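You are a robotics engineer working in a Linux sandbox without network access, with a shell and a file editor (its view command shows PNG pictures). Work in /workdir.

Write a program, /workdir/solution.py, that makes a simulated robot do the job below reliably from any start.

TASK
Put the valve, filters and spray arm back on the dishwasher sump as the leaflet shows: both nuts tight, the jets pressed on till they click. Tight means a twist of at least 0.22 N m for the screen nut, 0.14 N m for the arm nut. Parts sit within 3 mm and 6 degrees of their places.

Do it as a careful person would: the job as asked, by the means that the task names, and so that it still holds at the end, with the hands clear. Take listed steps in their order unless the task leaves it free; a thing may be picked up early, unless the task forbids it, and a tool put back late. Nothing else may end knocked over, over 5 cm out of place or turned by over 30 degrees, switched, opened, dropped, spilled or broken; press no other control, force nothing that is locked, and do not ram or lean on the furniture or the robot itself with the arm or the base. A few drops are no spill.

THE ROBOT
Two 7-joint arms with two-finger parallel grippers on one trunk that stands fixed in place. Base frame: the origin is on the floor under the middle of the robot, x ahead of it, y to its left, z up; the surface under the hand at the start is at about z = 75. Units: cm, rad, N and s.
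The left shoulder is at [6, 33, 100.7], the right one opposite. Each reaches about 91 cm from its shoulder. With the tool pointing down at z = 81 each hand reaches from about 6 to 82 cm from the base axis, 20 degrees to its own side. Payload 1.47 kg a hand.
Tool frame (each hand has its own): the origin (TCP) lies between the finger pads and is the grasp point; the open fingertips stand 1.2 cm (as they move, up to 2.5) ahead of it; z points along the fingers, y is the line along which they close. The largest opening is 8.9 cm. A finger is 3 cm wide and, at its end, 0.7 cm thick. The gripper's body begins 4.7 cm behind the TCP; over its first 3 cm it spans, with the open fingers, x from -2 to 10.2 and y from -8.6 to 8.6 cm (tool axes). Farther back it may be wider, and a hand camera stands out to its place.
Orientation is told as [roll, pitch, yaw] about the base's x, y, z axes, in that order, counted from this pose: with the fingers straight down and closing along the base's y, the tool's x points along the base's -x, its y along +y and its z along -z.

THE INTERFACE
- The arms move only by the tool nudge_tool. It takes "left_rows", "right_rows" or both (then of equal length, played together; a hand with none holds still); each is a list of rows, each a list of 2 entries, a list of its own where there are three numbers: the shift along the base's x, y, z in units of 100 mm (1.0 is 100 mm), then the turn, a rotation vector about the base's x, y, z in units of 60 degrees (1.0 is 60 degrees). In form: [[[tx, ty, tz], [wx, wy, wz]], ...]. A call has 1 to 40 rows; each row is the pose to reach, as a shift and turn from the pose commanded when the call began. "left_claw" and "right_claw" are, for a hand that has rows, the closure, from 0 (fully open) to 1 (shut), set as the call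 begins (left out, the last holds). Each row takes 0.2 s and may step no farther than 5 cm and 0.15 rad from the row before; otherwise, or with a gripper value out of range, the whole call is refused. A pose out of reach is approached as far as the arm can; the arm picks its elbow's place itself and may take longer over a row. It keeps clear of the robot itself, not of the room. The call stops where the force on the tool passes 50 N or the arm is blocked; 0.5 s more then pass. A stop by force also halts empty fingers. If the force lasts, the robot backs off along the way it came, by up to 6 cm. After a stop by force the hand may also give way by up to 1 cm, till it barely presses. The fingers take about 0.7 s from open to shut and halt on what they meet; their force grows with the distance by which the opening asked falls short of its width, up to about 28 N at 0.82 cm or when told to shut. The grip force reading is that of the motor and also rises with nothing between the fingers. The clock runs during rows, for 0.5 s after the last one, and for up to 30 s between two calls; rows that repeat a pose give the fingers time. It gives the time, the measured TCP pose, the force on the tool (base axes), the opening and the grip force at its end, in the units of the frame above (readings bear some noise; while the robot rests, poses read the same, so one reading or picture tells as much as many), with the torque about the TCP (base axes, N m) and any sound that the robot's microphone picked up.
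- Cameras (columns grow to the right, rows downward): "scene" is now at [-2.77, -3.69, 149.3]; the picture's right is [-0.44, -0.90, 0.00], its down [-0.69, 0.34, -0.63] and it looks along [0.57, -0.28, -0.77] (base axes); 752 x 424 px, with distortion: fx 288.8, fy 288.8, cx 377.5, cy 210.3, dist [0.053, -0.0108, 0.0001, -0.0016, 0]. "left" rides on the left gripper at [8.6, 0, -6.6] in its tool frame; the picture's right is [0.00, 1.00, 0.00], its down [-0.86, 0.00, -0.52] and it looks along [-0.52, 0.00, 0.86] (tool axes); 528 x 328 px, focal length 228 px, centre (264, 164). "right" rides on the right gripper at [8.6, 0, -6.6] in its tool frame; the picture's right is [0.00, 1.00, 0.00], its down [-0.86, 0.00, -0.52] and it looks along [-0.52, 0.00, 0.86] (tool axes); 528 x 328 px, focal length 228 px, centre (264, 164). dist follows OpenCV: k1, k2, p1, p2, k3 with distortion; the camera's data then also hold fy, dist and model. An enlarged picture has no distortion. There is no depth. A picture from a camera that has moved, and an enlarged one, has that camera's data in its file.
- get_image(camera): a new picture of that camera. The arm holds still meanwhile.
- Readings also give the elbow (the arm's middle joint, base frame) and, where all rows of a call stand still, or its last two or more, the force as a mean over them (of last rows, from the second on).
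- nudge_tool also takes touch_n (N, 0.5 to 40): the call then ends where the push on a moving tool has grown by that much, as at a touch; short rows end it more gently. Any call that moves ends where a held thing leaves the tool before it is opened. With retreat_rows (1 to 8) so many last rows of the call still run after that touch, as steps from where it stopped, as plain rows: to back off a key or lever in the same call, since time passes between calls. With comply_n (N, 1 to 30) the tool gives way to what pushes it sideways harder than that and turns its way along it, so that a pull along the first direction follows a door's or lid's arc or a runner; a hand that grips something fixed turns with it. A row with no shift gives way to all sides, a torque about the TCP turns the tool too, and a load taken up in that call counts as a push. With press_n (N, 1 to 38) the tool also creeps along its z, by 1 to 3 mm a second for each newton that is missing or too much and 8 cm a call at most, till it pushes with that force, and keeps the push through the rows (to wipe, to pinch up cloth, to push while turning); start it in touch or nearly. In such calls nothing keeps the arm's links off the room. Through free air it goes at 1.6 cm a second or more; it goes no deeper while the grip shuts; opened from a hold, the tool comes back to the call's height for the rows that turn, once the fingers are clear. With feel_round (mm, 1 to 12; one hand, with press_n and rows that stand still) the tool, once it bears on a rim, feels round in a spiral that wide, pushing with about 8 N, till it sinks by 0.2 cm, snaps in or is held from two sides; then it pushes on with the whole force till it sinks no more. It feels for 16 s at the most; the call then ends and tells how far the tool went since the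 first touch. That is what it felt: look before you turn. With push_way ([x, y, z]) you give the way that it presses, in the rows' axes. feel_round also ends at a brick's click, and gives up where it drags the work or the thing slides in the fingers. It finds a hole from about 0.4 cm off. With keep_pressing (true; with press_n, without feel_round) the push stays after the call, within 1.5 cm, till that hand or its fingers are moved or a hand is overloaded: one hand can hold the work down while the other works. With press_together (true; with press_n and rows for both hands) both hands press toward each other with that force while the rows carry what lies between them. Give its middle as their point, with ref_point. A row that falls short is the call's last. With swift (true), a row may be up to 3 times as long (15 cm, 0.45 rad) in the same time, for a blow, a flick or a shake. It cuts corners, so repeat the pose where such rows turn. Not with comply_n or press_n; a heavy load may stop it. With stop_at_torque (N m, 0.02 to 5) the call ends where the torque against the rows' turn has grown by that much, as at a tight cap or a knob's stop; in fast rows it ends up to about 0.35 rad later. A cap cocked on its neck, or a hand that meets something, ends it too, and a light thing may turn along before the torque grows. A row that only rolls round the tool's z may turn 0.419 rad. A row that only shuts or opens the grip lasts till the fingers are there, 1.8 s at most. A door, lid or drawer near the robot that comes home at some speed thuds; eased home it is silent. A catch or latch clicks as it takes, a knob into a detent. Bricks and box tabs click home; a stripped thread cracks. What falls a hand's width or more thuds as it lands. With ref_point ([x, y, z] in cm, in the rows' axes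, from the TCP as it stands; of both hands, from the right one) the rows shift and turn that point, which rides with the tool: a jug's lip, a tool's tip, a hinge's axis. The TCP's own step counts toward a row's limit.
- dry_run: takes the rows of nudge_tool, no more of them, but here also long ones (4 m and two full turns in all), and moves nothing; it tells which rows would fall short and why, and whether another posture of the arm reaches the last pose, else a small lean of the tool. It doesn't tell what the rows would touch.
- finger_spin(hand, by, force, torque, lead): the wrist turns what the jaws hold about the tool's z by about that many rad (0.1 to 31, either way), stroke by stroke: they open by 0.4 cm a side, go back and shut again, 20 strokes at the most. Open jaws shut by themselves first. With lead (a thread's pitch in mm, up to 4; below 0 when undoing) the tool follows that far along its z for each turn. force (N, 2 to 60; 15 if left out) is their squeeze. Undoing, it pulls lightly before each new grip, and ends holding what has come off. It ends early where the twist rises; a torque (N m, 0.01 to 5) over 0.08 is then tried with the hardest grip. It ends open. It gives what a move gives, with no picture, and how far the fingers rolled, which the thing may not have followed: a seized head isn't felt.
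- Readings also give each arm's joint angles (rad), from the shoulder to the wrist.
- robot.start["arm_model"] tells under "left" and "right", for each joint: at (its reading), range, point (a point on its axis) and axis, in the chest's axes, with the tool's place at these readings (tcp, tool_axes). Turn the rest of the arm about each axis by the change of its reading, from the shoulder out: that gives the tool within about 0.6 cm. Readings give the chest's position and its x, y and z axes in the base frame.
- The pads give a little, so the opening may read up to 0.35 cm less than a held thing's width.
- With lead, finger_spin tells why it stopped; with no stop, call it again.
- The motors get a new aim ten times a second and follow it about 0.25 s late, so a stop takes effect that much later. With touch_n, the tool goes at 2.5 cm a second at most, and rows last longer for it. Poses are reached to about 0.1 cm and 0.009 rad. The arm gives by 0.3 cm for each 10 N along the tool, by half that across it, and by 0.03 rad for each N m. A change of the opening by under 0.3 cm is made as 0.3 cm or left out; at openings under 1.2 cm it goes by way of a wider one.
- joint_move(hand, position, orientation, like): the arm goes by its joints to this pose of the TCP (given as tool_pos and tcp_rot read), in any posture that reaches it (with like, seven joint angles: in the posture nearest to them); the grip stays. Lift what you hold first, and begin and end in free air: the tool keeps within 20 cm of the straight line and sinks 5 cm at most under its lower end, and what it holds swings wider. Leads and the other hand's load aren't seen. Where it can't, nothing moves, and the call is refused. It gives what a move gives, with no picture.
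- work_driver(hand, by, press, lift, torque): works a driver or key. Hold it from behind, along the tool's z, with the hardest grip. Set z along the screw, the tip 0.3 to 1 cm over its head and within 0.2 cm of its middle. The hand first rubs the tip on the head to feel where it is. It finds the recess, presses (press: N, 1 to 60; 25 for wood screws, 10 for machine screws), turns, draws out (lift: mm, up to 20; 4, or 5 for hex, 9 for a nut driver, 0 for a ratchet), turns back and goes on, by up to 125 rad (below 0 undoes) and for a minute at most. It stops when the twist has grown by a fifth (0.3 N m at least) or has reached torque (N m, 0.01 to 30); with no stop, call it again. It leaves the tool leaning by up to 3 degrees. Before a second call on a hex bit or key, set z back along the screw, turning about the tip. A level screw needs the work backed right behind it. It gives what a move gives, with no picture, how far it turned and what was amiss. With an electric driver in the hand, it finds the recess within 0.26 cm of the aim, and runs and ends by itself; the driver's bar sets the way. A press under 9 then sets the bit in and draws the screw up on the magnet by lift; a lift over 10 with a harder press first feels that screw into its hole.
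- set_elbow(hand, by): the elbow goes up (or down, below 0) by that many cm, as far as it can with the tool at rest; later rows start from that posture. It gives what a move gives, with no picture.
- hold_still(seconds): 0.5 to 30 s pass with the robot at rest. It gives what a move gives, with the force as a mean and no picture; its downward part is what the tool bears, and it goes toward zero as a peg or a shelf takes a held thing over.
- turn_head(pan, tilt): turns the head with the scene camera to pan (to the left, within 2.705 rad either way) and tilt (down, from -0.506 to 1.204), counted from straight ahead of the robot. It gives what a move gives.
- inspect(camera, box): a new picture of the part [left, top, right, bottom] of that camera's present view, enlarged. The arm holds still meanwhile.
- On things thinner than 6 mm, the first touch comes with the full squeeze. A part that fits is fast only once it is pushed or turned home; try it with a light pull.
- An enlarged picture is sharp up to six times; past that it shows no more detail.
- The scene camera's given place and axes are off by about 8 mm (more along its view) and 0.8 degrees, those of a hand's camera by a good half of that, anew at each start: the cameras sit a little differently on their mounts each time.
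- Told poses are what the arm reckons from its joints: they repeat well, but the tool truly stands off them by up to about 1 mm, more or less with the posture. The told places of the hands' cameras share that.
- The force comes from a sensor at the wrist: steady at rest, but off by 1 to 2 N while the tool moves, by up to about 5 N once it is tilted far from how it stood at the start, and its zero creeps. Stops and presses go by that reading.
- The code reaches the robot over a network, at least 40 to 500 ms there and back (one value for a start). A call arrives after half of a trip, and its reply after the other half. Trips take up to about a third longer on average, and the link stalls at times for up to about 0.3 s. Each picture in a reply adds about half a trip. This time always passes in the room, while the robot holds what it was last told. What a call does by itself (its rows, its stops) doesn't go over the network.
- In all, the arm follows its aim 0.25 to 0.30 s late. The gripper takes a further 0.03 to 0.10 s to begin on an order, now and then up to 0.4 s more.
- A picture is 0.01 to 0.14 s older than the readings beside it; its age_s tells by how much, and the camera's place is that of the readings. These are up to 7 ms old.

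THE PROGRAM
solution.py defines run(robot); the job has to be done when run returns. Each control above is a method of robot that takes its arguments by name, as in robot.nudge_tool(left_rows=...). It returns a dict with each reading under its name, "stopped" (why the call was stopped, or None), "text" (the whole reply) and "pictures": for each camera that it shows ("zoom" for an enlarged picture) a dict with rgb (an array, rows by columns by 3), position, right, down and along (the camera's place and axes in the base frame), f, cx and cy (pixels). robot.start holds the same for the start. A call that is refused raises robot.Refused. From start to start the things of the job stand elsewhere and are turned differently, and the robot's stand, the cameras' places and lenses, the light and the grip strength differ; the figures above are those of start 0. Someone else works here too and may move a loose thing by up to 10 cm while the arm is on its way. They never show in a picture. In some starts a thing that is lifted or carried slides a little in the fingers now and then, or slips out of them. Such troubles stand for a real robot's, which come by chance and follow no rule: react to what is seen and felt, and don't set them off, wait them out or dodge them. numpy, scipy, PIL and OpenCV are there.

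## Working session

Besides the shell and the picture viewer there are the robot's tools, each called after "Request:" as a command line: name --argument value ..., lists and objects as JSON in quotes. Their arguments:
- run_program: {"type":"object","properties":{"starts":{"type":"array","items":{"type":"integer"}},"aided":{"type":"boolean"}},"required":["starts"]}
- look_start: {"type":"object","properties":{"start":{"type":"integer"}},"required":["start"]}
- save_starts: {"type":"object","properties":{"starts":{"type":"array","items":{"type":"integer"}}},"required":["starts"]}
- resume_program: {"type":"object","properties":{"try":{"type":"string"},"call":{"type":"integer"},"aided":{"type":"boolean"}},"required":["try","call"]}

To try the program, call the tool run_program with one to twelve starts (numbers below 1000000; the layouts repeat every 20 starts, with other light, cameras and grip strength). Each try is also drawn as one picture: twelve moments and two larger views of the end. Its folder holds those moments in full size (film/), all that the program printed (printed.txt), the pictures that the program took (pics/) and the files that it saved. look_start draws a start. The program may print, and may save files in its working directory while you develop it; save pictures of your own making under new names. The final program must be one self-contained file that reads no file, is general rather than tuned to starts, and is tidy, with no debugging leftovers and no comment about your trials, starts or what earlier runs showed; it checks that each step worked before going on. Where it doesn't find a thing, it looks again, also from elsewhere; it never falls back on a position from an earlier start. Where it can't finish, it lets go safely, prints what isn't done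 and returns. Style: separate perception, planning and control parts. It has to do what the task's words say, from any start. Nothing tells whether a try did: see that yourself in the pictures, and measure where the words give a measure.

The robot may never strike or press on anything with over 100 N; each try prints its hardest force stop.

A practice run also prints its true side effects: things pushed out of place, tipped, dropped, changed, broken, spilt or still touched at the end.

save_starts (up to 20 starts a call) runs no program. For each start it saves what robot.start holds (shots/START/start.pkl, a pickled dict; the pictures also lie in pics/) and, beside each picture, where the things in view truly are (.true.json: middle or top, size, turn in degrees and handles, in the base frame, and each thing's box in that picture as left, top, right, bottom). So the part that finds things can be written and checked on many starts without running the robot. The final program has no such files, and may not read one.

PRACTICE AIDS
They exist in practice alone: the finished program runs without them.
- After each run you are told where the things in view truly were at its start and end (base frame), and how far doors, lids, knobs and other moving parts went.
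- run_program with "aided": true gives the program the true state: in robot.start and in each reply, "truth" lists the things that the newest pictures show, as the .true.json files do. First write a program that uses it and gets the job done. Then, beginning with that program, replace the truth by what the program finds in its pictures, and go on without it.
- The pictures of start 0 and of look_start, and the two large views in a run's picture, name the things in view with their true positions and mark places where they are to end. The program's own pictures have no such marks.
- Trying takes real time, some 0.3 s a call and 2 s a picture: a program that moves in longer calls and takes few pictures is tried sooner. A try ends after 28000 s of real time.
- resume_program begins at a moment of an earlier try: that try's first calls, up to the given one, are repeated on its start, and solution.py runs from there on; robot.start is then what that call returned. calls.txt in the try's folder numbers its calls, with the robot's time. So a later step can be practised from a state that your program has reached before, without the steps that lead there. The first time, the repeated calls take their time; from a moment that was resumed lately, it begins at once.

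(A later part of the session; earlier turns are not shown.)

View /workdir/runs/052_start370/film.png

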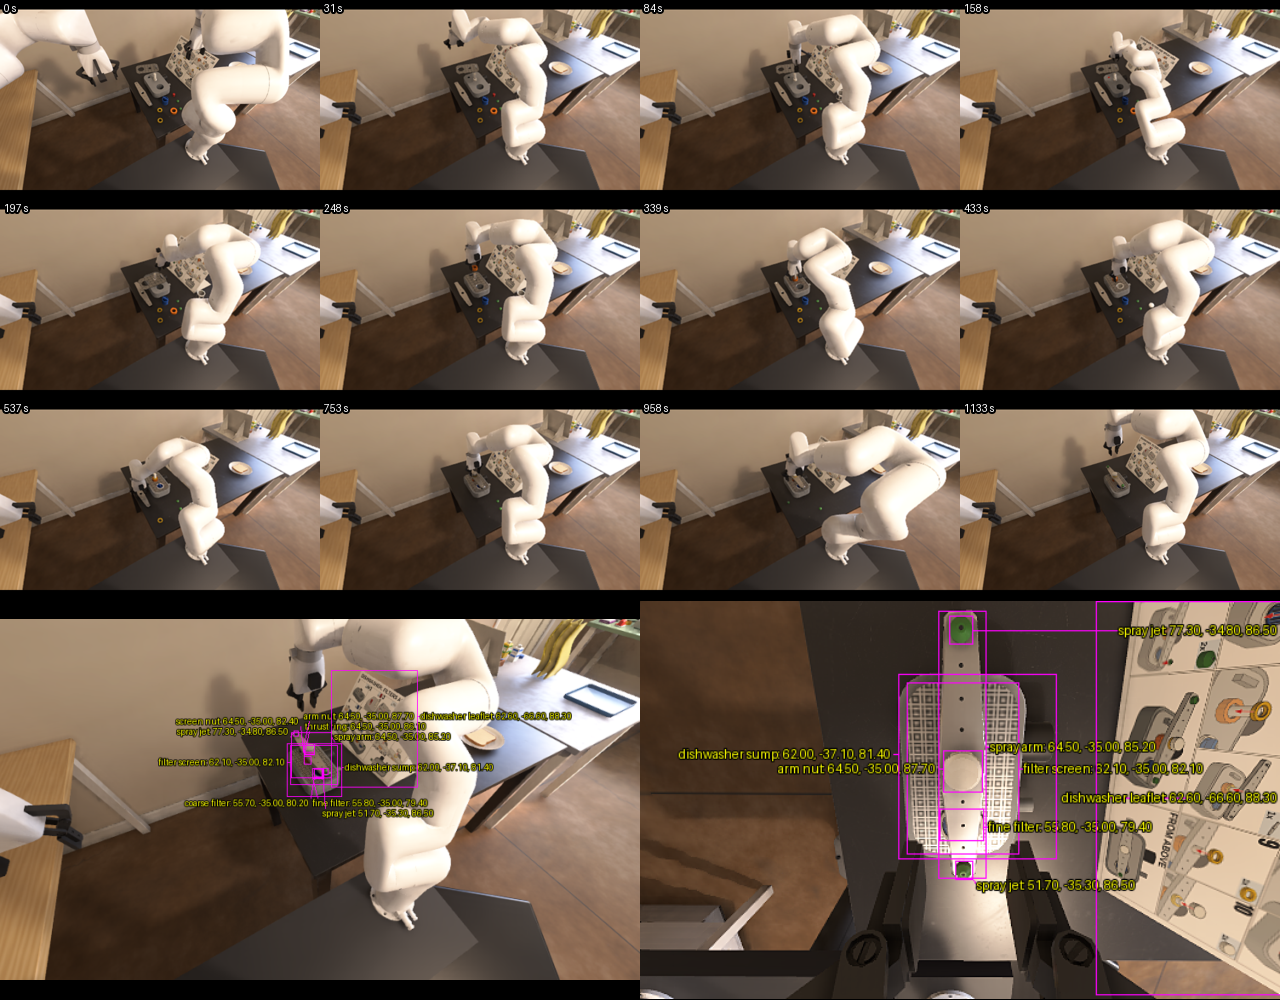

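```bash
cd /workdir && cat runs/052_start370/printed.txt; echo ------; cat runs/052_start327/printed.txt; echo -----; sed -n 1,420p solution.py
```

```text
spray arm: the spray arm slipped out of the fingers
first jet: the jet isn't to be made out between the fingers
Done.
------
coarse filter: the coarse filter slipped out of the fingers
upper ring: the ring isn't where it was
Done.
-----
"""Reassemble a dishwasher sump: valve, screen, screen nut, filters, rings, spray arm, arm nut, jets.

The right hand does the work and its camera does the looking. Lengths are in cm, angles in rad,
and a pose is a 4 x 4 matrix. The file has five parts: models, perception, planning, control, the job.
"""
from dataclasses import dataclass, replace
from functools import cached_property, lru_cache
from itertools import islice

import cv2
import numpy as np
from scipy.optimize import least_squares
from scipy.spatial.transform import Rotation


# ======================================================================================
# Models: poses, the shapes of the things and the shape of the hand
# ======================================================================================

TABLE = 75.0
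UP = np.array([0.0, 0.0, 1.0])
DEG = np.pi / 180


def pose(position=(0, 0, 0), turn=(0, 0, 0)):
    """The pose with that position and that rotation (a rotation vector or a matrix)."""
    turn = np.asarray(turn, float)
    result = np.eye(4)
    result[:3, :3] = turn if turn.ndim == 2 else cv2.Rodrigues(turn)[0]
    result[:3, 3] = position
    return result


def level(x, y, z, yaw=0.0):
    return pose((x, y, z), (0, 0, yaw))


def inverse(frame):
    return pose(-frame[:3, 3] @ frame[:3, :3], frame[:3, :3].T)


def apply(frame, points):
    return np.asarray(points, float) @ frame[:3, :3].T + frame[:3, 3]


def shifted(frame, shift):
    return pose(shift) @ frame


def turned(frame, turn, pivot):
    return pose(pivot, turn) @ pose(-np.asarray(pivot, float)) @ frame


def turn_between(first, second):
    """The rotation vector, in base axes, that leads from the first pose to the second."""
    return Rotation.from_matrix(second[:3, :3] @ first[:3, :3].T).as_rotvec()


def yaw_of(frame):
    return np.arctan2(frame[1, 0], frame[0, 0])


def tilt_of(frame):
    return np.arccos(np.clip(frame[2, 2], -1, 1))


def wrap(angle, period=2 * np.pi):
    return (angle + period / 2) % period - period / 2


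def length(vector):
    return float(np.linalg.norm(vector))


def polygon_distance(corners, u, v):
    """Signed distance of the points (u, v) from a polygon; below zero inside it."""
    nearest = np.full(u.shape, np.inf)
    inside = np.zeros(u.shape, bool)
    for (u0, v0), (u1, v1) in zip(corners, np.roll(corners, -1, axis=0)):
        du, dv, pu, pv = u1 - u0, v1 - v0, u - u0, v - v0
        share = np.clip((pu * du + pv * dv) / (du * du + dv * dv), 0, 1)
        nearest = np.minimum(nearest, (pu - share * du) ** 2 + (pv - share * dv) ** 2)
        if dv:
            inside ^= ((v0 > v) != (v1 > v)) & (pu < pv * du / dv)
    return np.where(inside, -1, 1) * np.sqrt(nearest)


def line_edge(start, end, spacing):
    """Points along a line, each followed by the line's direction."""
    start, span = np.asarray(start, float), np.subtract(end, start)
    count = max(1, round(length(span) / spacing))
    points = start + (np.arange(count)[:, None] + 0.5) / count * span
    return np.hstack([points, np.tile(span / length(span), (count, 1))])


def circle_edge(x, y, z, radius, flutes=0.0):
    """Points along a level circle, each followed by its direction; flutes is the depth of twelve grooves."""
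    count = 96 if flutes else int(np.clip(36 * radius, 20, 72))
    angle = (np.arange(count) + 0.5) * 2 * np.pi / count
    flat = radius * (1 - flutes * np.sin(6 * angle) ** 2) * np.exp(1j * angle)
    way = np.roll(flat, -1) - np.roll(flat, 1)
    way /= abs(way)
    return np.column_stack([x + flat.real, y + flat.imag, 0 * angle + z, way.real, way.imag, 0 * angle])


class Lathe:
    """A solid turned about an upright axis; its profile lists (radius, height) or (radius, height, flutes)."""

    def __init__(self, profile, x=0.0, y=0.0, hollow=False):
        self.profile = np.array([(*corner, 0)[:3] for corner in profile], float)
        self.x, self.y, self.hollow = x, y, hollow
        self.section = np.column_stack([self.profile[:, 0] * (1 - self.profile[:, 2] / 2), self.profile[:, 1]])
        self.section[self.section[:, 0] == 0, 0] = -self.section[:, 0].max()

    def distance(self, points):
        radii = np.hypot(points[..., 0] - self.x, points[..., 1] - self.y)
        return polygon_distance(self.section, radii, points[..., 2])

    def edges(self):
        return [circle_edge(self.x, self.y, z, radius, flutes) for radius, z, flutes in self.profile if radius]

    def flanks(self, eye):
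        """The straight lines where the smooth outer walls turn away from the eye."""
        lines = []
        toward = complex(eye[0] - self.x, eye[1] - self.y)
        for (r0, z0, flutes), (r1, z1, _) in zip(self.profile, self.profile[1:]):
            if self.hollow or flutes or z1 - z0 < 0.3:
                continue
            cosine = (r0 + (r1 - r0) * (eye[2] - z0) / (z1 - z0)) / abs(toward)
            for side in (-1, 1) if abs(cosine) < 1 else ():
                way = toward / abs(toward) * np.exp(1j * side * np.arccos(cosine))
                ends = [(self.x + r * way.real, self.y + r * way.imag, z) for r, z in ((r0, z0), (r1, z1))]
                lines.append(line_edge(*ends, 0.15))
        return lines


class Slab:
    """A polygon drawn up from one height to another."""

    hollow = False

    def __init__(self, corners, bottom, top, spacing=0.4, drawn=True):
        self.corners, self.bottom, self.top = np.array(corners, float), bottom, top
        self.spacing, self.drawn = spacing, drawn

    def distance(self, points):
        side = polygon_distance(self.corners, points[..., 0], points[..., 1])
        end = np.maximum(self.bottom - points[..., 2], points[..., 2] - self.top)
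        return np.hypot(np.maximum(side, 0), np.maximum(end, 0)) + np.minimum(np.maximum(side, end), 0)

    def edges(self):
        sides = zip(self.corners, np.roll(self.corners, -1, axis=0)) if self.drawn else ()
        return [line_edge((*start, self.top), (*end, self.top), self.spacing) for start, end in sides]

    def flanks(self, eye):
        return []


class Prism(Slab):
    """A polygon in y and z, drawn along x."""

    def distance(self, points):
        return super().distance(points[..., [1, 2, 0]])


def rectangle(x0, x1, y0, y1, corner=0.0, facets=4):
    """The corners of a rectangle, rounded off by straight facets if corner is above zero."""
    angles = np.linspace(0, np.pi / 2, facets + 1) if corner else np.zeros(1)
    x0, x1, y0, y1 = x0 + corner, x1 - corner, y0 + corner, y1 - corner
    middles = [(x1, y1), (x0, y1), (x0, y0), (x1, y0)]
    return [(x + corner * np.cos(angle + i * np.pi / 2), y + corner * np.sin(angle + i * np.pi / 2))
            for i, (x, y) in enumerate(middles) for angle in angles]


def bore(radius, bottom, top, chamfer, x=0.0, y=0.0):
    """A hole with a chamfered mouth."""
    mouth = radius + chamfer
    profile = [(0, bottom), (radius, bottom), (radius, top - chamfer), (mouth, top), (mouth, top + 0.2), (0, top + 0.2)]
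    return Lathe(profile, x, y, hollow=True)


class Shape:
    """A rigid thing, made of solids added and hollows cut in turn, with the edges that a camera sees on it.

    colour is (hue in degrees, saturation); period is the turn after which it looks the same, zero if it is round.
    """

    def __init__(self, name, pieces, marks=(), colour=(35, 0.14), period=0.0):
        self.name, self.pieces, self.period = name, pieces, period
        self.tint = colour[1] * np.exp(1j * colour[0] * DEG)
        edges = np.vstack([edge for piece in pieces for edge in piece.edges()] + list(marks))
        self.edges = edges[abs(self.distance(edges[:, :3])) < 0.1]
        self.height = self.edges[:, 2].max()
        self.radius = np.hypot(self.edges[:, 0], self.edges[:, 1]).max()
        self.bounds = np.array([(-self.radius, -self.radius, min(0, self.edges[:, 2].min() - 0.6)),
                                (self.radius, self.radius, self.height)])

    @cached_property
    def core(self):
        """Points inside it: whatever its pose, a picture shows its colour there."""
        low, high = self.edges[:, :3].min(0) * (1, 1, 0), self.edges[:, :3].max(0)
        points = np.random.default_rng(0).uniform(low, high, (4000, 3))
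        return points[self.distance(points) < -0.1][:24]

    def distance(self, points):
        result = np.full(points.shape[:-1], np.inf)
        for piece in self.pieces:
            own = piece.distance(points)
            result = np.maximum(result, -own) if piece.hollow else np.minimum(result, own)
        return result

    def period_at(self, frame):
        """The turn about the vertical after which it looks the same, when it lies as in that pose."""
        return self.period if abs(frame[2, 2]) > 0.95 else 2 * np.pi

    def resting(self, turn):
        """Its pose when it rests on the plane z = 0 in that rotation, with its middle over the origin."""
        frame = pose(turn=turn)
        x, y, _ = apply(frame, self.height / 2 * UP)
        return shifted(frame, (-x, -y, -apply(frame, self.edges[:, :3])[:, 2].min()))

    def outline(self, eye):
        return np.vstack([self.edges] + [line for piece in self.pieces for line in piece.flanks(eye)])

    def blocks(self, points, eye):
        """Which of the points it hides from the eye."""
        span = np.linalg.norm(eye - points, axis=1)
        ways = (eye - points) / span[:, None]
        walls = (self.bounds[:, None] - points) / (ways + 1e-9)
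        enter, leave = np.maximum(walls.min(0).max(1), 0.05), np.minimum(walls.max(0).min(1), span)
        crossing = enter < leave
        steps = enter[crossing, None] + (leave - enter)[crossing, None] * np.linspace(0, 1, 40) ** 1.5
        probes = points[crossing, None] + steps[..., None] * ways[crossing, None]
        crossing[crossing] = (self.distance(probes) < -0.02).any(1)
        return crossing


# The sump's origin is on the table under its post; x points to the end with the valve.
DECK, POST_TOP = 6.15, 12.8
POST, WELL, VALVE_HOLE = (0.0, 0.0), (-8.75, 0.0), (5.5, 3.2)
SUMP = Shape("sump", [
    Slab(rectangle(-14.47, 9.45, -7.47, 7.47, 3.97), 0, DECK),
    bore(2.935, 1.68, DECK, 0.125, *WELL),
    bore(1.035, 3.55, DECK, 0.125, *VALVE_HOLE),
    Lathe([(0, DECK), (1.4, DECK), (1.4, 7.78), (1.31, 7.87), (1, 7.87),
           (1, POST_TOP - 0.09), (0.91, POST_TOP), (0, POST_TOP)]),
    Slab(rectangle(-2.8, 2.8, -11.8, -7.0), 0, 5.6, drawn=False),
    Slab(rectangle(-9.8, -7.2, -10.5, -7.0), 0, 4.0, drawn=False)], period=2 * np.pi)

# The leaflet leans back on a stand; its origin is in the middle of its lower edge.
LEAFLET_CORNERS = [(-21, 0, 0.2), (21, 0, 0.2), (21, -15, 26.45), (-21, -15, 26.45)]
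LEAFLET = Shape("leaflet", [Prism([(0, 0), (0, 0.2), (-15, 26.45), (-19.2, 0)], -21, 21, drawn=False)],
                [line_edge(LEAFLET_CORNERS[i - 1], LEAFLET_CORNERS[i], 0.6) for i in range(4)], (36, 0.22), 2 * np.pi)

# Each part's origin is in the middle of its underside; the screen's is in the hole for the post.
TAB, PEG, PEG_TOP = 6.05, 12.8, 2.3
VALVE = Shape("valve", [
    Lathe([(0, 0), (0.85, 0), (0.99, 0.15), (0.99, 2.41), (0.85, 2.56), (0, 2.56)])], colour=(4, 0.65))
SCREEN = Shape("screen", [
    Slab(rectangle(-13.53, 8.52, -6.52, 6.52, 3.45), 0, 0.3),
    Lathe([(0, -1), (1.44, -1), (1.44, 0.3), (0, 0.6)], hollow=True),
    Lathe([(0, -1), (3.0, -1), (3.0, 0.3), (0, 0.6)], *WELL, hollow=True),
    Slab(rectangle(TAB - 0.6, TAB + 0.6, -2.15, 2.15), 0.2, 1.85, spacing=0.5)], period=2 * np.pi)
SCREEN_NUT = Shape("screen nut", [Lathe([(1.45, 0, 0.06), (2.5, 0, 0.06), (2.5, 1.8, 0.06), (1.45, 1.8, 0.06)])],
                  colour=(28, 0.52), period=np.pi / 6)
FINE_FILTER = Shape("fine filter", [
    Lathe([(0, 0), (2.75, 0), (2.9, 0.15), (2.9, 4.45), (2.9, 5.6),
           (2.51, 5.6), (2.42, 5.51), (2.42, 0.77), (0, 0.77)])])
COARSE_FILTER = Shape("coarse filter", [
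    Lathe([(0, 0), (2.3, 0), (2.4, 0.1), (2.4, 4.77), (2.04, 4.77), (2.04, 0.34), (0, 0.34)]),
    Slab(rectangle(-2.2, 2.2, -0.38, 0.38), 4.6, 5.97, spacing=0.12)], colour=(-137, 0.46), period=np.pi)
RING = Shape("ring", [Lathe([(1.04, 0), (1.8, 0), (1.8, 0.8), (1.12, 0.8), (1.04, 0.72)])], colour=(46, 0.56))
SPRAY_ARM = Shape("spray arm", [
    Slab([(0, 2.56), (-13.95, 1.46), (-14.43, 0.98), (-14.43, -0.98), (-13.95, -1.46),
          (0, -2.56), (13.95, -1.46), (14.43, -0.98), (14.43, 0.98), (13.95, 1.46)], 0, 1.55, spacing=0.3),
    Lathe([(0, 0), (1.035, 0), (1.035, 1.58), (0, 2)], hollow=True),
    *[Lathe([(0, 1.5), (0.45, 1.6), (0.45, PEG_TOP - 0.09), (0.36, PEG_TOP), (0, PEG_TOP)], x) for x in (-PEG, PEG)]],
    marks=[circle_edge(side * x, 0, 1.6, 0.2) for side in (-1, 1) for x in (4, 7, 10)], period=np.pi)
ARM_NUT = Shape("arm nut", [
    Lathe([(0, 1.2), (1.03, 1.2), (1.05, 0.05, 0.08), (1.96, 0.05, 0.04),
           (1.97, 1.5, 0.015), (1.59, 1.89), (0, 1.89)])], period=np.pi / 6)
JET = Shape("jet", [Lathe([(0, 0.8), (0.46, 0.8), (0.46, 0), (1, 0), (1, 0.9), (0.4, 1.5), (0.19, 1.5), (0, 1.5)])],
            colour=(101, 0.42))
# The tilts, in degrees, at which a dropped part may come to rest other than upright.
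FALLEN_TILTS = {VALVE: [90], SCREEN_NUT: [90], FINE_FILTER: [90, 180], COARSE_FILTER: [90],
                ARM_NUT: [90, 180], JET: [90, 135, 180]}


@dataclass(eq=False)
class Thing:
    """A shape at a pose; quality is the share of its edges that the pictures bore out."""
    shape: Shape
    pose: np.ndarray
    quality: float = 0.0

    @property
    def place(self):
        return self.pose[:3, 3]

    @property
    def middle(self):
        return apply(self.pose, (0, 0, self.shape.height / 2))

    def distance(self, points):
        return self.shape.distance(apply(inverse(self.pose), points))


def parting(first, second):
    """How far two poses of one thing lie apart, in place and in tilt, as a way in cm."""
    return length(first.place - second.place) + first.shape.radius * length(first.pose[:3, 2] - second.pose[:3, 2])


# The hand, in its tool frame.
TOOL_DOWN = np.diag([-1.0, 1.0, -1.0])
FULL_OPENING = 8.88
LENS = (8.6, 0.0, -6.6)
PICTURE_SIZE, FOCAL = np.array([528, 328]), 227.8


def tool_pose(position, yaw=np.pi, lean=0.0):
    """The tool pointing down, then leaning about its closing axis.

    At a yaw of pi the camera is on the side away from the robot; a lean above zero lifts the camera.
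    """
    return tool_at(position, (0, lean, yaw))


def tool_angles(tool):
    """Roll, lean and yaw of a tool pose."""
    return Rotation.from_matrix(tool[:3, :3] @ TOOL_DOWN).as_euler("xyz")


def tool_at(position, angles):
    return pose(position, Rotation.from_euler("xyz", angles).as_matrix() @ TOOL_DOWN)


def fingertip(opening):
    """How far the fingertips stand ahead of the TCP."""
    return np.sqrt(5.5 ** 2 - (opening / 2 - 0.9) ** 2) - 3.0


def finger_boxes(opening):
    """The fingers as boxes (x0, x1, y0, y1, z0, z1)."""
    face, tip = opening / 2, fingertip(opening)
    one = [(-1.6, 1.6, face, face + 0.7, tip - 4.0, tip), (-1.0, 1.0, face + 0.7, face + 1.45, tip - 4.3, tip - 0.8)]
    one += [(-1.1, 1.1, face + 0.3, face + back - 2.4, tip - back - 0.6, tip - back) for back in (4.3, 4.8, 5.3, 5.8)]
    return one + [(x0, x1, -y1, -y0, z0, z1) for x0, x1, y0, y1, z0, z1 in one]


@lru_cache(maxsize=None)
def finger_shape(opening):
    return Shape("fingers", [Slab(rectangle(*box[:4]), *box[4:], spacing=1.0) for box in finger_boxes(opening)])


def box_surface(box, spacing):
    ticks = [np.linspace(low, high, int(np.ceil((high - low) / spacing)) + 1) for low, high in np.reshape(box, (3, 2))]
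    points = np.stack(np.meshgrid(*ticks), -1).reshape(-1, 3)
    return points[((points == box[::2]) | (points == box[1::2])).any(1)]


@lru_cache(maxsize=None)
def hand_surface(opening):
    """Points on the fingers, their links, the body, the camera and the wrist."""
    face, knuckle = opening / 2, fingertip(opening) - 5.9
    body = [(-1.5, 1.5, face, face + 4.2, -8.0, knuckle), (-1.5, 1.5, -face - 4.2, -face, -8.0, knuckle),
            (-2.0, 3.5, -5.1, 5.1, -12.0, -4.7), (-5.7, -2.5, -3.5, 3.5, -12.0, -8.3),
            (3.5, 11.2, -2.6, 2.6, -11.0, -5.5)]
    return np.vstack([box_surface(box, 1.0) for box in finger_boxes(opening)] + [box_surface(box, 1.8) for box in body]
                     + [box_surface((-4.5, 4.5, -4.5, 4.5, -28.0, -12.0), 3.0)])


# ======================================================================================
# Perception: pictures, and fitting the models' edges to them
# ======================================================================================

OPPONENT = np.float32([[1 / 3, 1 / 3, 1 / 3], [0.9, -0.9, 0], [0.4, 0.4, -0.8]])
WORK_AREA = (15, 105, -80, 10)
SEEN, CLEAR, SURE = 0.25, 0.35, 0.5


def square(middle, reach):
    return middle[0] - reach, middle[0] + reach, middle[1] - reach, middle[1] + reach


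def edge_map(rgb):
    """Thin edges as complex numbers: the size tells how sure an edge is, the angle is twice that of its normal."""
    tones = cv2.GaussianBlur(np.sqrt(rgb.astype(np.float32) + 6) @ OPPONENT.T, (0, 0), 1.2)
    gx, gy = (cv2.Scharr(tones, cv2.CV_32F, *order) / 32 for order in ((1, 0), (0, 1)))
    tensor = (gx * gx - gy * gy).sum(2) + 2j * (gx * gy).sum(2)
    strength = np.sqrt(abs(tensor))
    normal = np.sqrt(tensor) / np.maximum(strength, 1e-6)
    rows, columns = np.indices(strength.shape, np.float32)
    beside = {step: cv2.remap(strength, columns + step * normal.real, rows + step * normal.imag, cv2.INTER_LINEAR,
                              borderMode=cv2.BORDER_REPLICATE) for step in (-3, -1, 1, 3)}
    bend = np.maximum(2 * strength - beside[-1] - beside[1], 1e-6)
    offset = (beside[1] - beside[-1]) / (2 * bend)
    ridge = np.clip(1 - abs(offset), 0, 1)
    rise = np.maximum(strength - (beside[-3] + beside[3]) / 2, 0)
    noise = 0.02 + 1.5 * np.percentile(strength, 30)
    return (ridge * rise ** 2 / (rise ** 2 + noise ** 2) * normal ** 2).astype(np.complex64)


def spread_edges(edges, width):
    """An edge map blurred so that a lone edge still scores one on its line; real and imaginary parts as two layers."""
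    layers = cv2.GaussianBlur(np.dstack([edges.real, edges.imag]), (0, 0), width) * np.float32(2.5 * width)
    return layers / np.maximum(1, np.hypot(layers[..., :1], layers[..., 1:]))


def sample(image, pixels):
    grid = np.asarray(pixels, np.float32).reshape(-1, np.shape(pixels)[-2], 2)
    return cv2.remap(image, grid, None, cv2.INTER_LINEAR).reshape(*np.shape(pixels)[:-1], -1)


def hidden(points, eye, things):
    """Which of the points lie behind one of the things."""
    blocked = np.zeros(len(points), bool)
    for thing in things:
        frame = inverse(thing.pose)
        blocked[~blocked] = thing.shape.blocks(apply(frame, points[~blocked]), apply(frame, eye))
    return blocked
```

Request:
run_program --starts '[400,428,451,472,493,514,537,558,579,595]' --aided false

```text
start 400: the program ran to its end; ended at 1030 s after 398 calls; force stops 0; side effects: none; picture: runs/053_start400/film.png
truly, at the start (base frame, cm): check valve middle [48.3, -29.0, 76.3], turned 135.0 degrees; filter screen middle [94.4, -35.2, 75.9], turned -24.0 degrees; fine filter middle [45.3, -44.7, 77.8], turned -165.0 degrees; coarse filter middle [31.4, -31.6, 78.0], turned -145.0 degrees; thrust ring middle [34.0, -45.8, 75.4], turned -93.0 degrees; spray arm middle [59.7, -20.3, 76.1], turned -178.0 degrees; thrust ring middle [40.1, -20.0, 75.4], turned -177.0 degrees; screen nut middle [39.9, -27.4, 75.9], turned -119.0 degrees; arm nut middle [42.2, -35.6, 76.0], turned 104.0 degrees; spray jet middle [63.8, -49.5, 75.7], turned 20.0 degrees; spray jet middle [32.3, -50.5, 75.7], turned -150.0 degrees; dishwasher leaflet middle [58.9, -65.2, 88.3], turned 179.0 degrees; dishwasher sump middle [67.0, -37.2, 81.4], turned -180.0 degrees
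truly, at the end (base frame, cm): check valve middle [75.0, -31.8, 79.9], turned 136.0 degrees; filter screen middle [67.0, -35.0, 82.1], turned -180.0 degrees; fine filter middle [60.9, -35.0, 79.4], turned -166.0 degrees; coarse filter middle [60.9, -34.9, 80.2], turned 180.0 degrees; spray arm middle [69.4, -35.0, 85.2], turned 0.0 degrees; thrust ring middle [69.5, -35.0, 86.1], turned 2.0 degrees; screen nut middle [69.5, -35.0, 82.4], turned -120.0 degrees; arm nut middle [69.5, -35.0, 87.7], turned 144.0 degrees; spray jet middle [82.3, -35.1, 86.5], turned -74.0 degrees; spray jet middle [56.6, -34.9, 86.5], turned -60.0 degrees; dishwasher sump middle [67.0, -37.1, 81.4], turned -180.0 degrees; dishwasher leaflet middle [58.9, -65.2, 88.3], turned 179.0 degrees
Done.

start 428: the program ran to its end; ended at 1756 s after 698 calls; force stops 0; side effects: none; picture: runs/053_start428/film.png
truly, at the start (base frame, cm): check valve middle [39.8, -26.0, 76.3], turned -10.0 degrees; filter screen middle [88.5, -33.3, 75.9], turned 35.0 degrees; fine filter middle [35.2, -51.2, 77.8], turned 75.0 degrees; coarse filter middle [43.6, -35.7, 78.0], turned 110.0 degrees; thrust ring middle [25.7, -16.6, 75.4], turned 99.0 degrees; spray arm middle [60.7, -16.6, 76.1], turned 176.0 degrees; thrust ring middle [37.6, -18.5, 75.4], turned -108.0 degrees; screen nut middle [30.7, -23.4, 75.9], turned 180.0 degrees; arm nut middle [28.8, -32.1, 76.0], turned -167.0 degrees; spray jet middle [36.2, -34.2, 75.7], turned -97.0 degrees; spray jet middle [36.8, -42.3, 75.7], turned 49.0 degrees
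truly, at the end (base frame, cm): check valve middle [70.0, -26.8, 79.9], turned -11.0 degrees; filter screen middle [62.0, -30.0, 82.1], turned 180.0 degrees; fine filter middle [55.9, -30.0, 79.4], turned 60.0 degrees; coarse filter middle [55.9, -30.0, 80.2], turned 180.0 degrees; thrust ring middle [64.5, -30.0, 83.7], turned 103.0 degrees; spray arm middle [61.7, -20.3, 77.6], turned -178.0 degrees; thrust ring middle [37.6, -18.5, 75.4], turned -108.0 degrees; screen nut middle [64.5, -30.0, 82.4], turned 173.0 degrees; arm nut middle [28.8, -32.1, 76.0], turned -167.0 degrees; spray jet middle [36.2, -34.2, 75.7], turned -97.0 degrees; spray jet middle [36.8, -42.3, 75.7], turned 49.0 degrees; dishwasher sump middle [62.0, -32.1, 81.4], turned 180.0 degrees; dishwasher leaflet middle [63.1, -61.0, 88.3], turned 166.0 degrees
valve: the valve isn't where it was
spray arm: the spray arm slipped out of the fingers
spray arm: no spray arm is to be seen
spray arm: no spray arm is to be seen
spray arm: no spray arm is to be seen
spray arm: no spray arm is to be seen
spray arm: no spray arm is to be seen
spray arm: no spray arm is to be seen
spray arm: no spray arm is to be seen
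Not done: spray arm, upper ring, arm nut, first jet, second jet, last check

start 451: the program ran to its end; ended at 1446 s after 554 calls; force stops 0; side effects: none; picture: runs/053_start451/film.png
truly, at the start (base frame, cm): check valve middle [34.7, -10.0, 76.3], turned -178.0 degrees; filter screen middle [94.1, -24.2, 75.9], turned -21.0 degrees; fine filter middle [48.9, -40.4, 77.8], turned 176.0 degrees; coarse filter middle [35.8, -30.2, 78.0], turned 2.0 degrees; thrust ring middle [39.7, -16.6, 75.4], turned 21.0 degrees; spray arm middle [64.3, -11.5, 76.1], turned 176.0 degrees; thrust ring middle [43.0, -22.8, 75.4], turned 103.0 degrees; screen nut middle [33.0, -47.4, 75.9], turned -175.0 degrees; arm nut middle [29.6, -25.4, 76.0], turned -178.0 degrees; spray jet middle [57.6, -41.6, 75.7], turned -4.0 degrees; spray jet middle [51.7, -25.0, 75.7], turned -177.0 degrees; dishwasher leaflet middle [63.9, -57.7, 88.3], turned 173.0 degrees; dishwasher sump middle [67.0, -27.2, 81.4], turned -180.0 degrees
truly, at the end (base frame, cm): check valve middle [75.0, -21.8, 79.9], turned -177.0 degrees; filter screen middle [67.1, -25.0, 82.1], turned -180.0 degrees; fine filter middle [60.9, -25.0, 79.4], turned 176.0 degrees; coarse filter middle [60.9, -25.0, 80.2], turned 0.0 degrees; thrust ring middle [69.5, -25.0, 86.1], turned -160.0 degrees; spray arm middle [69.5, -25.0, 85.2], turned 0.0 degrees; thrust ring middle [69.6, -25.0, 83.7], turned 105.0 degrees; arm nut middle [69.5, -25.0, 87.7], turned -172.0 degrees; spray jet middle [82.3, -25.0, 86.5], turned -95.0 degrees; spray jet middle [56.6, -24.9, 86.5], turned 107.0 degrees; dishwasher sump middle [67.0, -27.1, 81.4], turned -180.0 degrees; dishwasher leaflet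 middle [63.9, -57.7, 88.3], turned 173.0 degrees
screen nut: the screen nut isn't where it was
Done.

start 472: the program ran to its end; ended at 1028 s after 456 calls; force stops 0; side effects: none; picture: runs/053_start472/film.png
truly, at the start (base frame, cm): check valve middle [50.4, -27.0, 76.3], turned -96.0 degrees; filter screen middle [93.3, -28.1, 75.9], turned 76.0 degrees; fine filter middle [41.7, -16.7, 77.8], turned -74.0 degrees; coarse filter middle [40.9, -45.3, 78.0], turned 73.0 degrees; thrust ring middle [31.7, -24.8, 75.4], turned -90.0 degrees; spray arm middle [66.3, -12.3, 76.1], turned 177.0 degrees; thrust ring middle [33.1, -15.1, 75.4], turned 162.0 degrees; screen nut middle [45.6, -33.2, 75.9], turned -151.0 degrees; arm nut middle [37.8, -27.4, 76.0], turned -5.0 degrees; spray jet middle [36.6, -35.7, 75.7], turned 133.0 degrees; spray jet middle [51.9, -21.5, 75.7], turned -34.0 degrees; dishwasher leaflet middle [74.8, -52.3, 88.3], turned 179.0 degrees
truly, at the end (base frame, cm): check valve middle [75.0, -21.7, 79.9], turned -77.0 degrees; filter screen middle [67.0, -24.9, 82.1], turned 180.0 degrees; fine filter middle [60.8, -25.0, 79.4], turned -75.0 degrees; coarse filter middle [60.9, -25.0, 80.2], turned 1.0 degrees; spray arm middle [69.5, -24.9, 85.2], turned 0.0 degrees; thrust ring middle [69.5, -24.9, 86.1], turned -18.0 degrees; screen nut middle [69.5, -24.9, 82.4], turned -143.0 degrees; arm nut middle [69.5, -24.9, 87.7], turned 3.0 degrees; spray jet middle [56.6, -24.9, 86.5], turned -146.0 degrees; spray jet middle [82.3, -24.9, 86.5], turned -139.0 degrees; dishwasher sump middle [67.0, -27.1, 81.4], turned -180.0 degrees; dishwasher leaflet middle [74.8, -52.3, 88.3], turned 179.0 degrees
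Done.

start 493: the program ran to its end; ended at 1194 s after 469 calls; force stops 0; side effects: none; picture: runs/053_start493/film.png
truly, at the start (base frame, cm): check valve middle [32.9, -20.7, 76.3], turned 82.0 degrees; filter screen middle [90.8, -26.3, 75.9], turned -84.0 degrees; fine filter middle [49.8, -37.5, 77.8], turned 173.0 degrees; coarse filter middle [41.4, -17.0, 78.0], turned 37.0 degrees; thrust ring middle [49.1, -30.2, 75.4], turned -10.0 degrees; spray arm middle [66.5, -10.8, 76.1], turned 178.0 degrees; thrust ring middle [42.0, -9.0, 75.4], turned 117.0 degrees; screen nut middle [39.6, -26.1, 75.9], turned -150.0 degrees; arm nut middle [36.0, -47.3, 76.0], turned 46.0 degrees; spray jet middle [50.4, -21.0, 75.7], turned 97.0 degrees; spray jet middle [40.5, -36.0, 75.7], turned 73.0 degrees; dishwasher sump middle [67.0, -27.2, 81.4], turned -180.0 degrees
truly, at the end (base frame, cm): filter screen middle [67.0, -25.0, 82.1], turned -180.0 degrees; fine filter middle [60.7, -25.0, 79.4], turned 172.0 degrees; coarse filter middle [60.7, -25.0, 80.2], turned 1.0 degrees; thrust ring middle [69.5, -25.0, 83.7], turned 8.0 degrees; spray arm middle [69.4, -25.0, 85.2], turned 1.0 degrees; thrust ring middle [69.5, -25.0, 86.1], turned -63.0 degrees; screen nut middle [69.5, -25.0, 82.4], turned 172.0 degrees; arm nut middle [69.5, -25.0, 87.7], turned 47.0 degrees; spray jet middle [82.2, -24.7, 86.5], turned -127.0 degrees; spray jet middle [56.6, -25.3, 86.5], turned 164.0 degrees; dishwasher sump middle [67.0, -27.1, 81.4], turned -180.0 degrees; dishwasher leaflet middle [70.7, -57.4, 88.3], turned 177.0 degrees
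spray arm: something is in the way of the fingers
Done.

start 514: the program ran to its end; ended at 2198 s after 751 calls; force stops 0; side effects: none; picture: runs/053_start514/film.png
truly, at the start (base frame, cm): check valve middle [41.5, -26.4, 76.3], turned -139.0 degrees; filter screen middle [93.4, -30.8, 75.9], turned -86.0 degrees; fine filter middle [35.3, -56.2, 77.8], turned 20.0 degrees; coarse filter middle [38.8, -45.4, 78.0], turned -24.0 degrees; thrust ring middle [32.3, -31.7, 75.4], turned -119.0 degrees; spray arm middle [68.4, -22.0, 76.1], turned 177.0 degrees; thrust ring middle [40.9, -19.5, 75.4], turned 149.0 degrees; screen nut middle [44.1, -38.0, 75.9], turned 176.0 degrees; arm nut middle [48.8, -24.0, 76.0], turned 78.0 degrees; spray jet middle [38.0, -38.4, 75.7], turned 96.0 degrees; spray jet middle [38.3, -30.9, 75.7], turned 64.0 degrees; dishwasher leaflet middle [65.1, -59.6, 88.3], turned 179.0 degrees; dishwasher sump middle [67.0, -37.2, 81.4], turned -180.0 degrees
truly, at the end (base frame, cm): check valve middle [74.9, -31.8, 79.9], turned -142.0 degrees; filter screen middle [67.0, -34.9, 82.1], turned -180.0 degrees; fine filter middle [60.8, -34.9, 79.4], turned -25.0 degrees; coarse filter middle [60.9, -34.9, 80.2], turned 1.0 degrees; spray arm middle [69.5, -35.0, 85.2], turned -180.0 degrees; thrust ring middle [69.5, -35.0, 86.1], turned 148.0 degrees; screen nut middle [69.5, -35.0, 82.4], turned 169.0 degrees; arm nut middle [69.5, -35.0, 87.7], turned 83.0 degrees; spray jet middle [38.0, -38.4, 75.7], turned 96.0 degrees; spray jet middle [59.1, -34.5, 86.7], turned -67.0 degrees; dishwasher sump middle [67.0, -37.1, 81.4], turned -180.0 degrees; dishwasher leaflet middle [65.1, -59.6,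 88.3], turned 179.0 degrees
first jet: the jet slipped out of the fingers
first jet: no jet is to be seen
first jet: no jet is to be seen
first jet: no jet is to be seen
first jet: no jet is to be seen
first jet: no jet is to be seen
first jet: no jet is to be seen
first jet: no jet is to be seen
Not done: first jet, second jet, last check

start 537: the program ran to its end; ended at 1253 s after 563 calls; force stops 0; side effects: none; picture: runs/053_start537/film.png
truly, at the start (base frame, cm): check valve middle [34.1, -12.2, 76.3], turned -56.0 degrees; filter screen middle [91.7, -23.1, 75.9], turned 77.0 degrees; fine filter middle [59.6, -41.3, 77.8], turned -93.0 degrees; coarse filter middle [36.7, -19.7, 78.0], turned 32.0 degrees; thrust ring middle [46.4, -35.4, 75.4], turned -158.0 degrees; spray arm middle [65.6, -11.2, 76.1], turned 173.0 degrees; thrust ring middle [44.8, -15.1, 75.4], turned -74.0 degrees; screen nut middle [44.1, -49.9, 75.9], turned 131.0 degrees; arm nut middle [36.6, -40.7, 76.0], turned -121.0 degrees; spray jet middle [30.9, -7.4, 75.7], turned -62.0 degrees; spray jet middle [40.2, -10.1, 75.7], turned -75.0 degrees; dishwasher leaflet middle [70.9, -56.6, 88.3], turned -180.0 degrees
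truly, at the end (base frame, cm): check valve middle [74.2, -21.7, 79.9], turned -53.0 degrees; filter screen middle [66.3, -25.0, 82.1], turned -180.0 degrees; fine filter middle [60.1, -25.1, 79.4], turned -97.0 degrees; coarse filter middle [60.0, -25.1, 80.2], turned 0.0 degrees; thrust ring middle [68.8, -25.0, 83.7], turned -156.0 degrees; spray arm middle [68.7, -25.0, 85.2], turned 1.0 degrees; thrust ring middle [68.7, -25.0, 86.1], turned 108.0 degrees; screen nut middle [68.8, -25.0, 82.4], turned 100.0 degrees; arm nut middle [68.8, -25.0, 87.7], turned -123.0 degrees; spray jet middle [55.9, -25.1, 86.5], turned 28.0 degrees; spray jet middle [81.5, -24.8, 86.5], turned -166.0 degrees; dishwasher sump middle [66.3, -27.1, 81.4], turned -180.0 degrees; dishwasher leaflet middle [70.9, -56.6, 88.3], turned -180.0 degrees
first jet: the first jet doesn't snap on
first jet: the first jet doesn't snap on
Done.

start 558: the program ran to its end; ended at 1035 s after 441 calls; force stops 0; side effects: none; picture: runs/053_start558/film.png
truly, at the start (base frame, cm): check valve middle [28.0, -19.9, 76.3], turned -82.0 degrees; filter screen middle [87.7, -31.2, 75.9], turned 97.0 degrees; fine filter middle [42.0, -56.9, 77.8], turned 78.0 degrees; coarse filter middle [29.4, -30.4, 78.0], turned 169.0 degrees; thrust ring middle [27.1, -14.2, 75.4], turned 45.0 degrees; spray arm middle [63.2, -15.9, 76.1], turned 5.0 degrees; thrust ring middle [28.4, -44.5, 75.4], turned -145.0 degrees; screen nut middle [40.6, -39.2, 75.9], turned 130.0 degrees; arm nut middle [36.4, -11.7, 76.0], turned 138.0 degrees; spray jet middle [40.1, -27.4, 75.7], turned -88.0 degrees; spray jet middle [42.1, -20.1, 75.7], turned 157.0 degrees; dishwasher sump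 middle [62.0, -32.2, 81.4], turned -180.0 degrees
truly, at the end (base frame, cm): check valve middle [70.0, -26.9, 79.9], turned -77.0 degrees; filter screen middle [62.1, -30.1, 82.1], turned 180.0 degrees; fine filter middle [55.9, -30.0, 79.4], turned 34.0 degrees; coarse filter middle [56.0, -30.0, 80.2], turned -178.0 degrees; thrust ring middle [64.5, -30.0, 86.1], turned -137.0 degrees; spray arm middle [64.5, -30.0, 85.2], turned 180.0 degrees; thrust ring middle [64.6, -30.0, 83.7], turned -144.0 degrees; screen nut middle [64.5, -30.0, 82.4], turned 126.0 degrees; arm nut middle [64.5, -30.0, 87.7], turned 139.0 degrees; spray jet middle [51.7, -30.0, 86.5], turned -28.0 degrees; spray jet middle [77.3, -30.0, 86.5], turned 66.0 degrees; dishwasher sump middle [62.0, -32.2, 81.4], turned 180.0 degrees; dishwasher leaflet middle [72.4, -61.5, 88.3], turned 170.0 degrees
coarse filter: the coarse filter isn't where it was
Done.

start 579: the program ran to its end; ended at 895 s after 385 calls; force stops 0; side effects: none; picture: runs/053_start579/film.png
truly, at the start (base frame, cm): check valve middle [25.7, -14.6, 76.3], turned 28.0 degrees; filter screen middle [87.7, -26.4, 75.9], turned -87.0 degrees; fine filter middle [33.6, -47.7, 77.8], turned -149.0 degrees; coarse filter middle [27.1, -36.5, 78.0], turned 40.0 degrees; thrust ring middle [42.3, -15.4, 75.4], turned 99.0 degrees; spray arm middle [63.7, -15.0, 76.1], turned 178.0 degrees; thrust ring middle [37.9, -22.9, 75.4], turned -124.0 degrees; screen nut middle [43.3, -39.3, 75.9], turned 6.0 degrees; arm nut middle [35.6, -35.9, 76.0], turned -168.0 degrees; spray jet middle [47.0, -21.4, 75.7], turned 21.0 degrees; spray jet middle [27.5, -20.8, 75.7], turned -179.0 degrees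; dishwasher leaflet middle [69.7, -61.7, 88.3], turned -161.0 degrees; dishwasher sump middle [62.0, -32.2, 81.4], turned -180.0 degrees
truly, at the end (base frame, cm): filter screen middle [62.1, -30.0, 82.1], turned -180.0 degrees; fine filter middle [55.9, -30.0, 79.4], turned -143.0 degrees; coarse filter middle [55.8, -30.0, 80.2], turned -1.0 degrees; thrust ring middle [64.5, -30.0, 86.1], turned -74.0 degrees; spray arm middle [64.5, -30.0, 85.2], turned 0.0 degrees; thrust ring middle [64.6, -30.0, 83.7], turned -131.0 degrees; screen nut middle [64.5, -30.0, 82.4], turned 7.0 degrees; arm nut middle [64.5, -30.0, 87.7], turned -162.0 degrees; spray jet middle [77.3, -30.0, 86.5], turned -70.0 degrees; spray jet middle [51.7, -30.0, 86.5], turned -77.0 degrees; dishwasher sump middle [62.0, -32.1, 81.4], turned 180.0 degrees; dishwasher leaflet middle [69.7, -61.7, 88.3], turned -161.0 degrees
Done.

start 595: the program ran to its end; ended at 968 s after 397 calls; force stops 0; side effects: none; picture: runs/053_start595/film.png
truly, at the start (base frame, cm): filter screen middle [87.0, -35.8, 75.9], turned 105.0 degrees; fine filter middle [40.6, -49.0, 77.8], turned 172.0 degrees; coarse filter middle [36.2, -40.8, 78.0], turned 106.0 degrees; thrust ring middle [31.1, -29.5, 75.4], turned -92.0 degrees; spray arm middle [59.8, -21.0, 76.1], turned 179.0 degrees; thrust ring middle [26.7, -37.1, 75.4], turned -124.0 degrees; screen nut middle [33.8, -60.5, 75.9], turned 142.0 degrees; arm nut middle [36.9, -29.4, 76.0], turned 99.0 degrees; spray jet middle [35.0, -24.3, 75.7], turned 178.0 degrees; spray jet middle [45.5, -40.6, 75.7], turned -37.0 degrees; dishwasher sump middle [62.0, -37.2, 81.4], turned -180.0 degrees; dishwasher leaflet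 middle [69.5, -62.5, 88.3], turned 177.0 degrees
truly, at the end (base frame, cm): filter screen middle [62.0, -35.0, 82.1], turned -180.0 degrees; fine filter middle [55.8, -35.0, 79.4], turned 170.0 degrees; coarse filter middle [55.8, -35.1, 80.2], turned -179.0 degrees; spray arm middle [64.5, -34.9, 85.2], turned 0.0 degrees; thrust ring middle [64.5, -35.0, 86.1], turned -34.0 degrees; screen nut middle [64.5, -35.0, 82.4], turned 127.0 degrees; arm nut middle [64.5, -35.0, 87.7], turned 109.0 degrees; spray jet middle [51.6, -34.9, 86.5], turned -112.0 degrees; spray jet middle [77.3, -35.0, 86.5], turned 12.0 degrees; dishwasher sump middle [62.0, -37.1, 81.4], turned -180.0 degrees; dishwasher leaflet middle [69.5, -62.5, 88.3], turned 177.0 degrees
Done.
```

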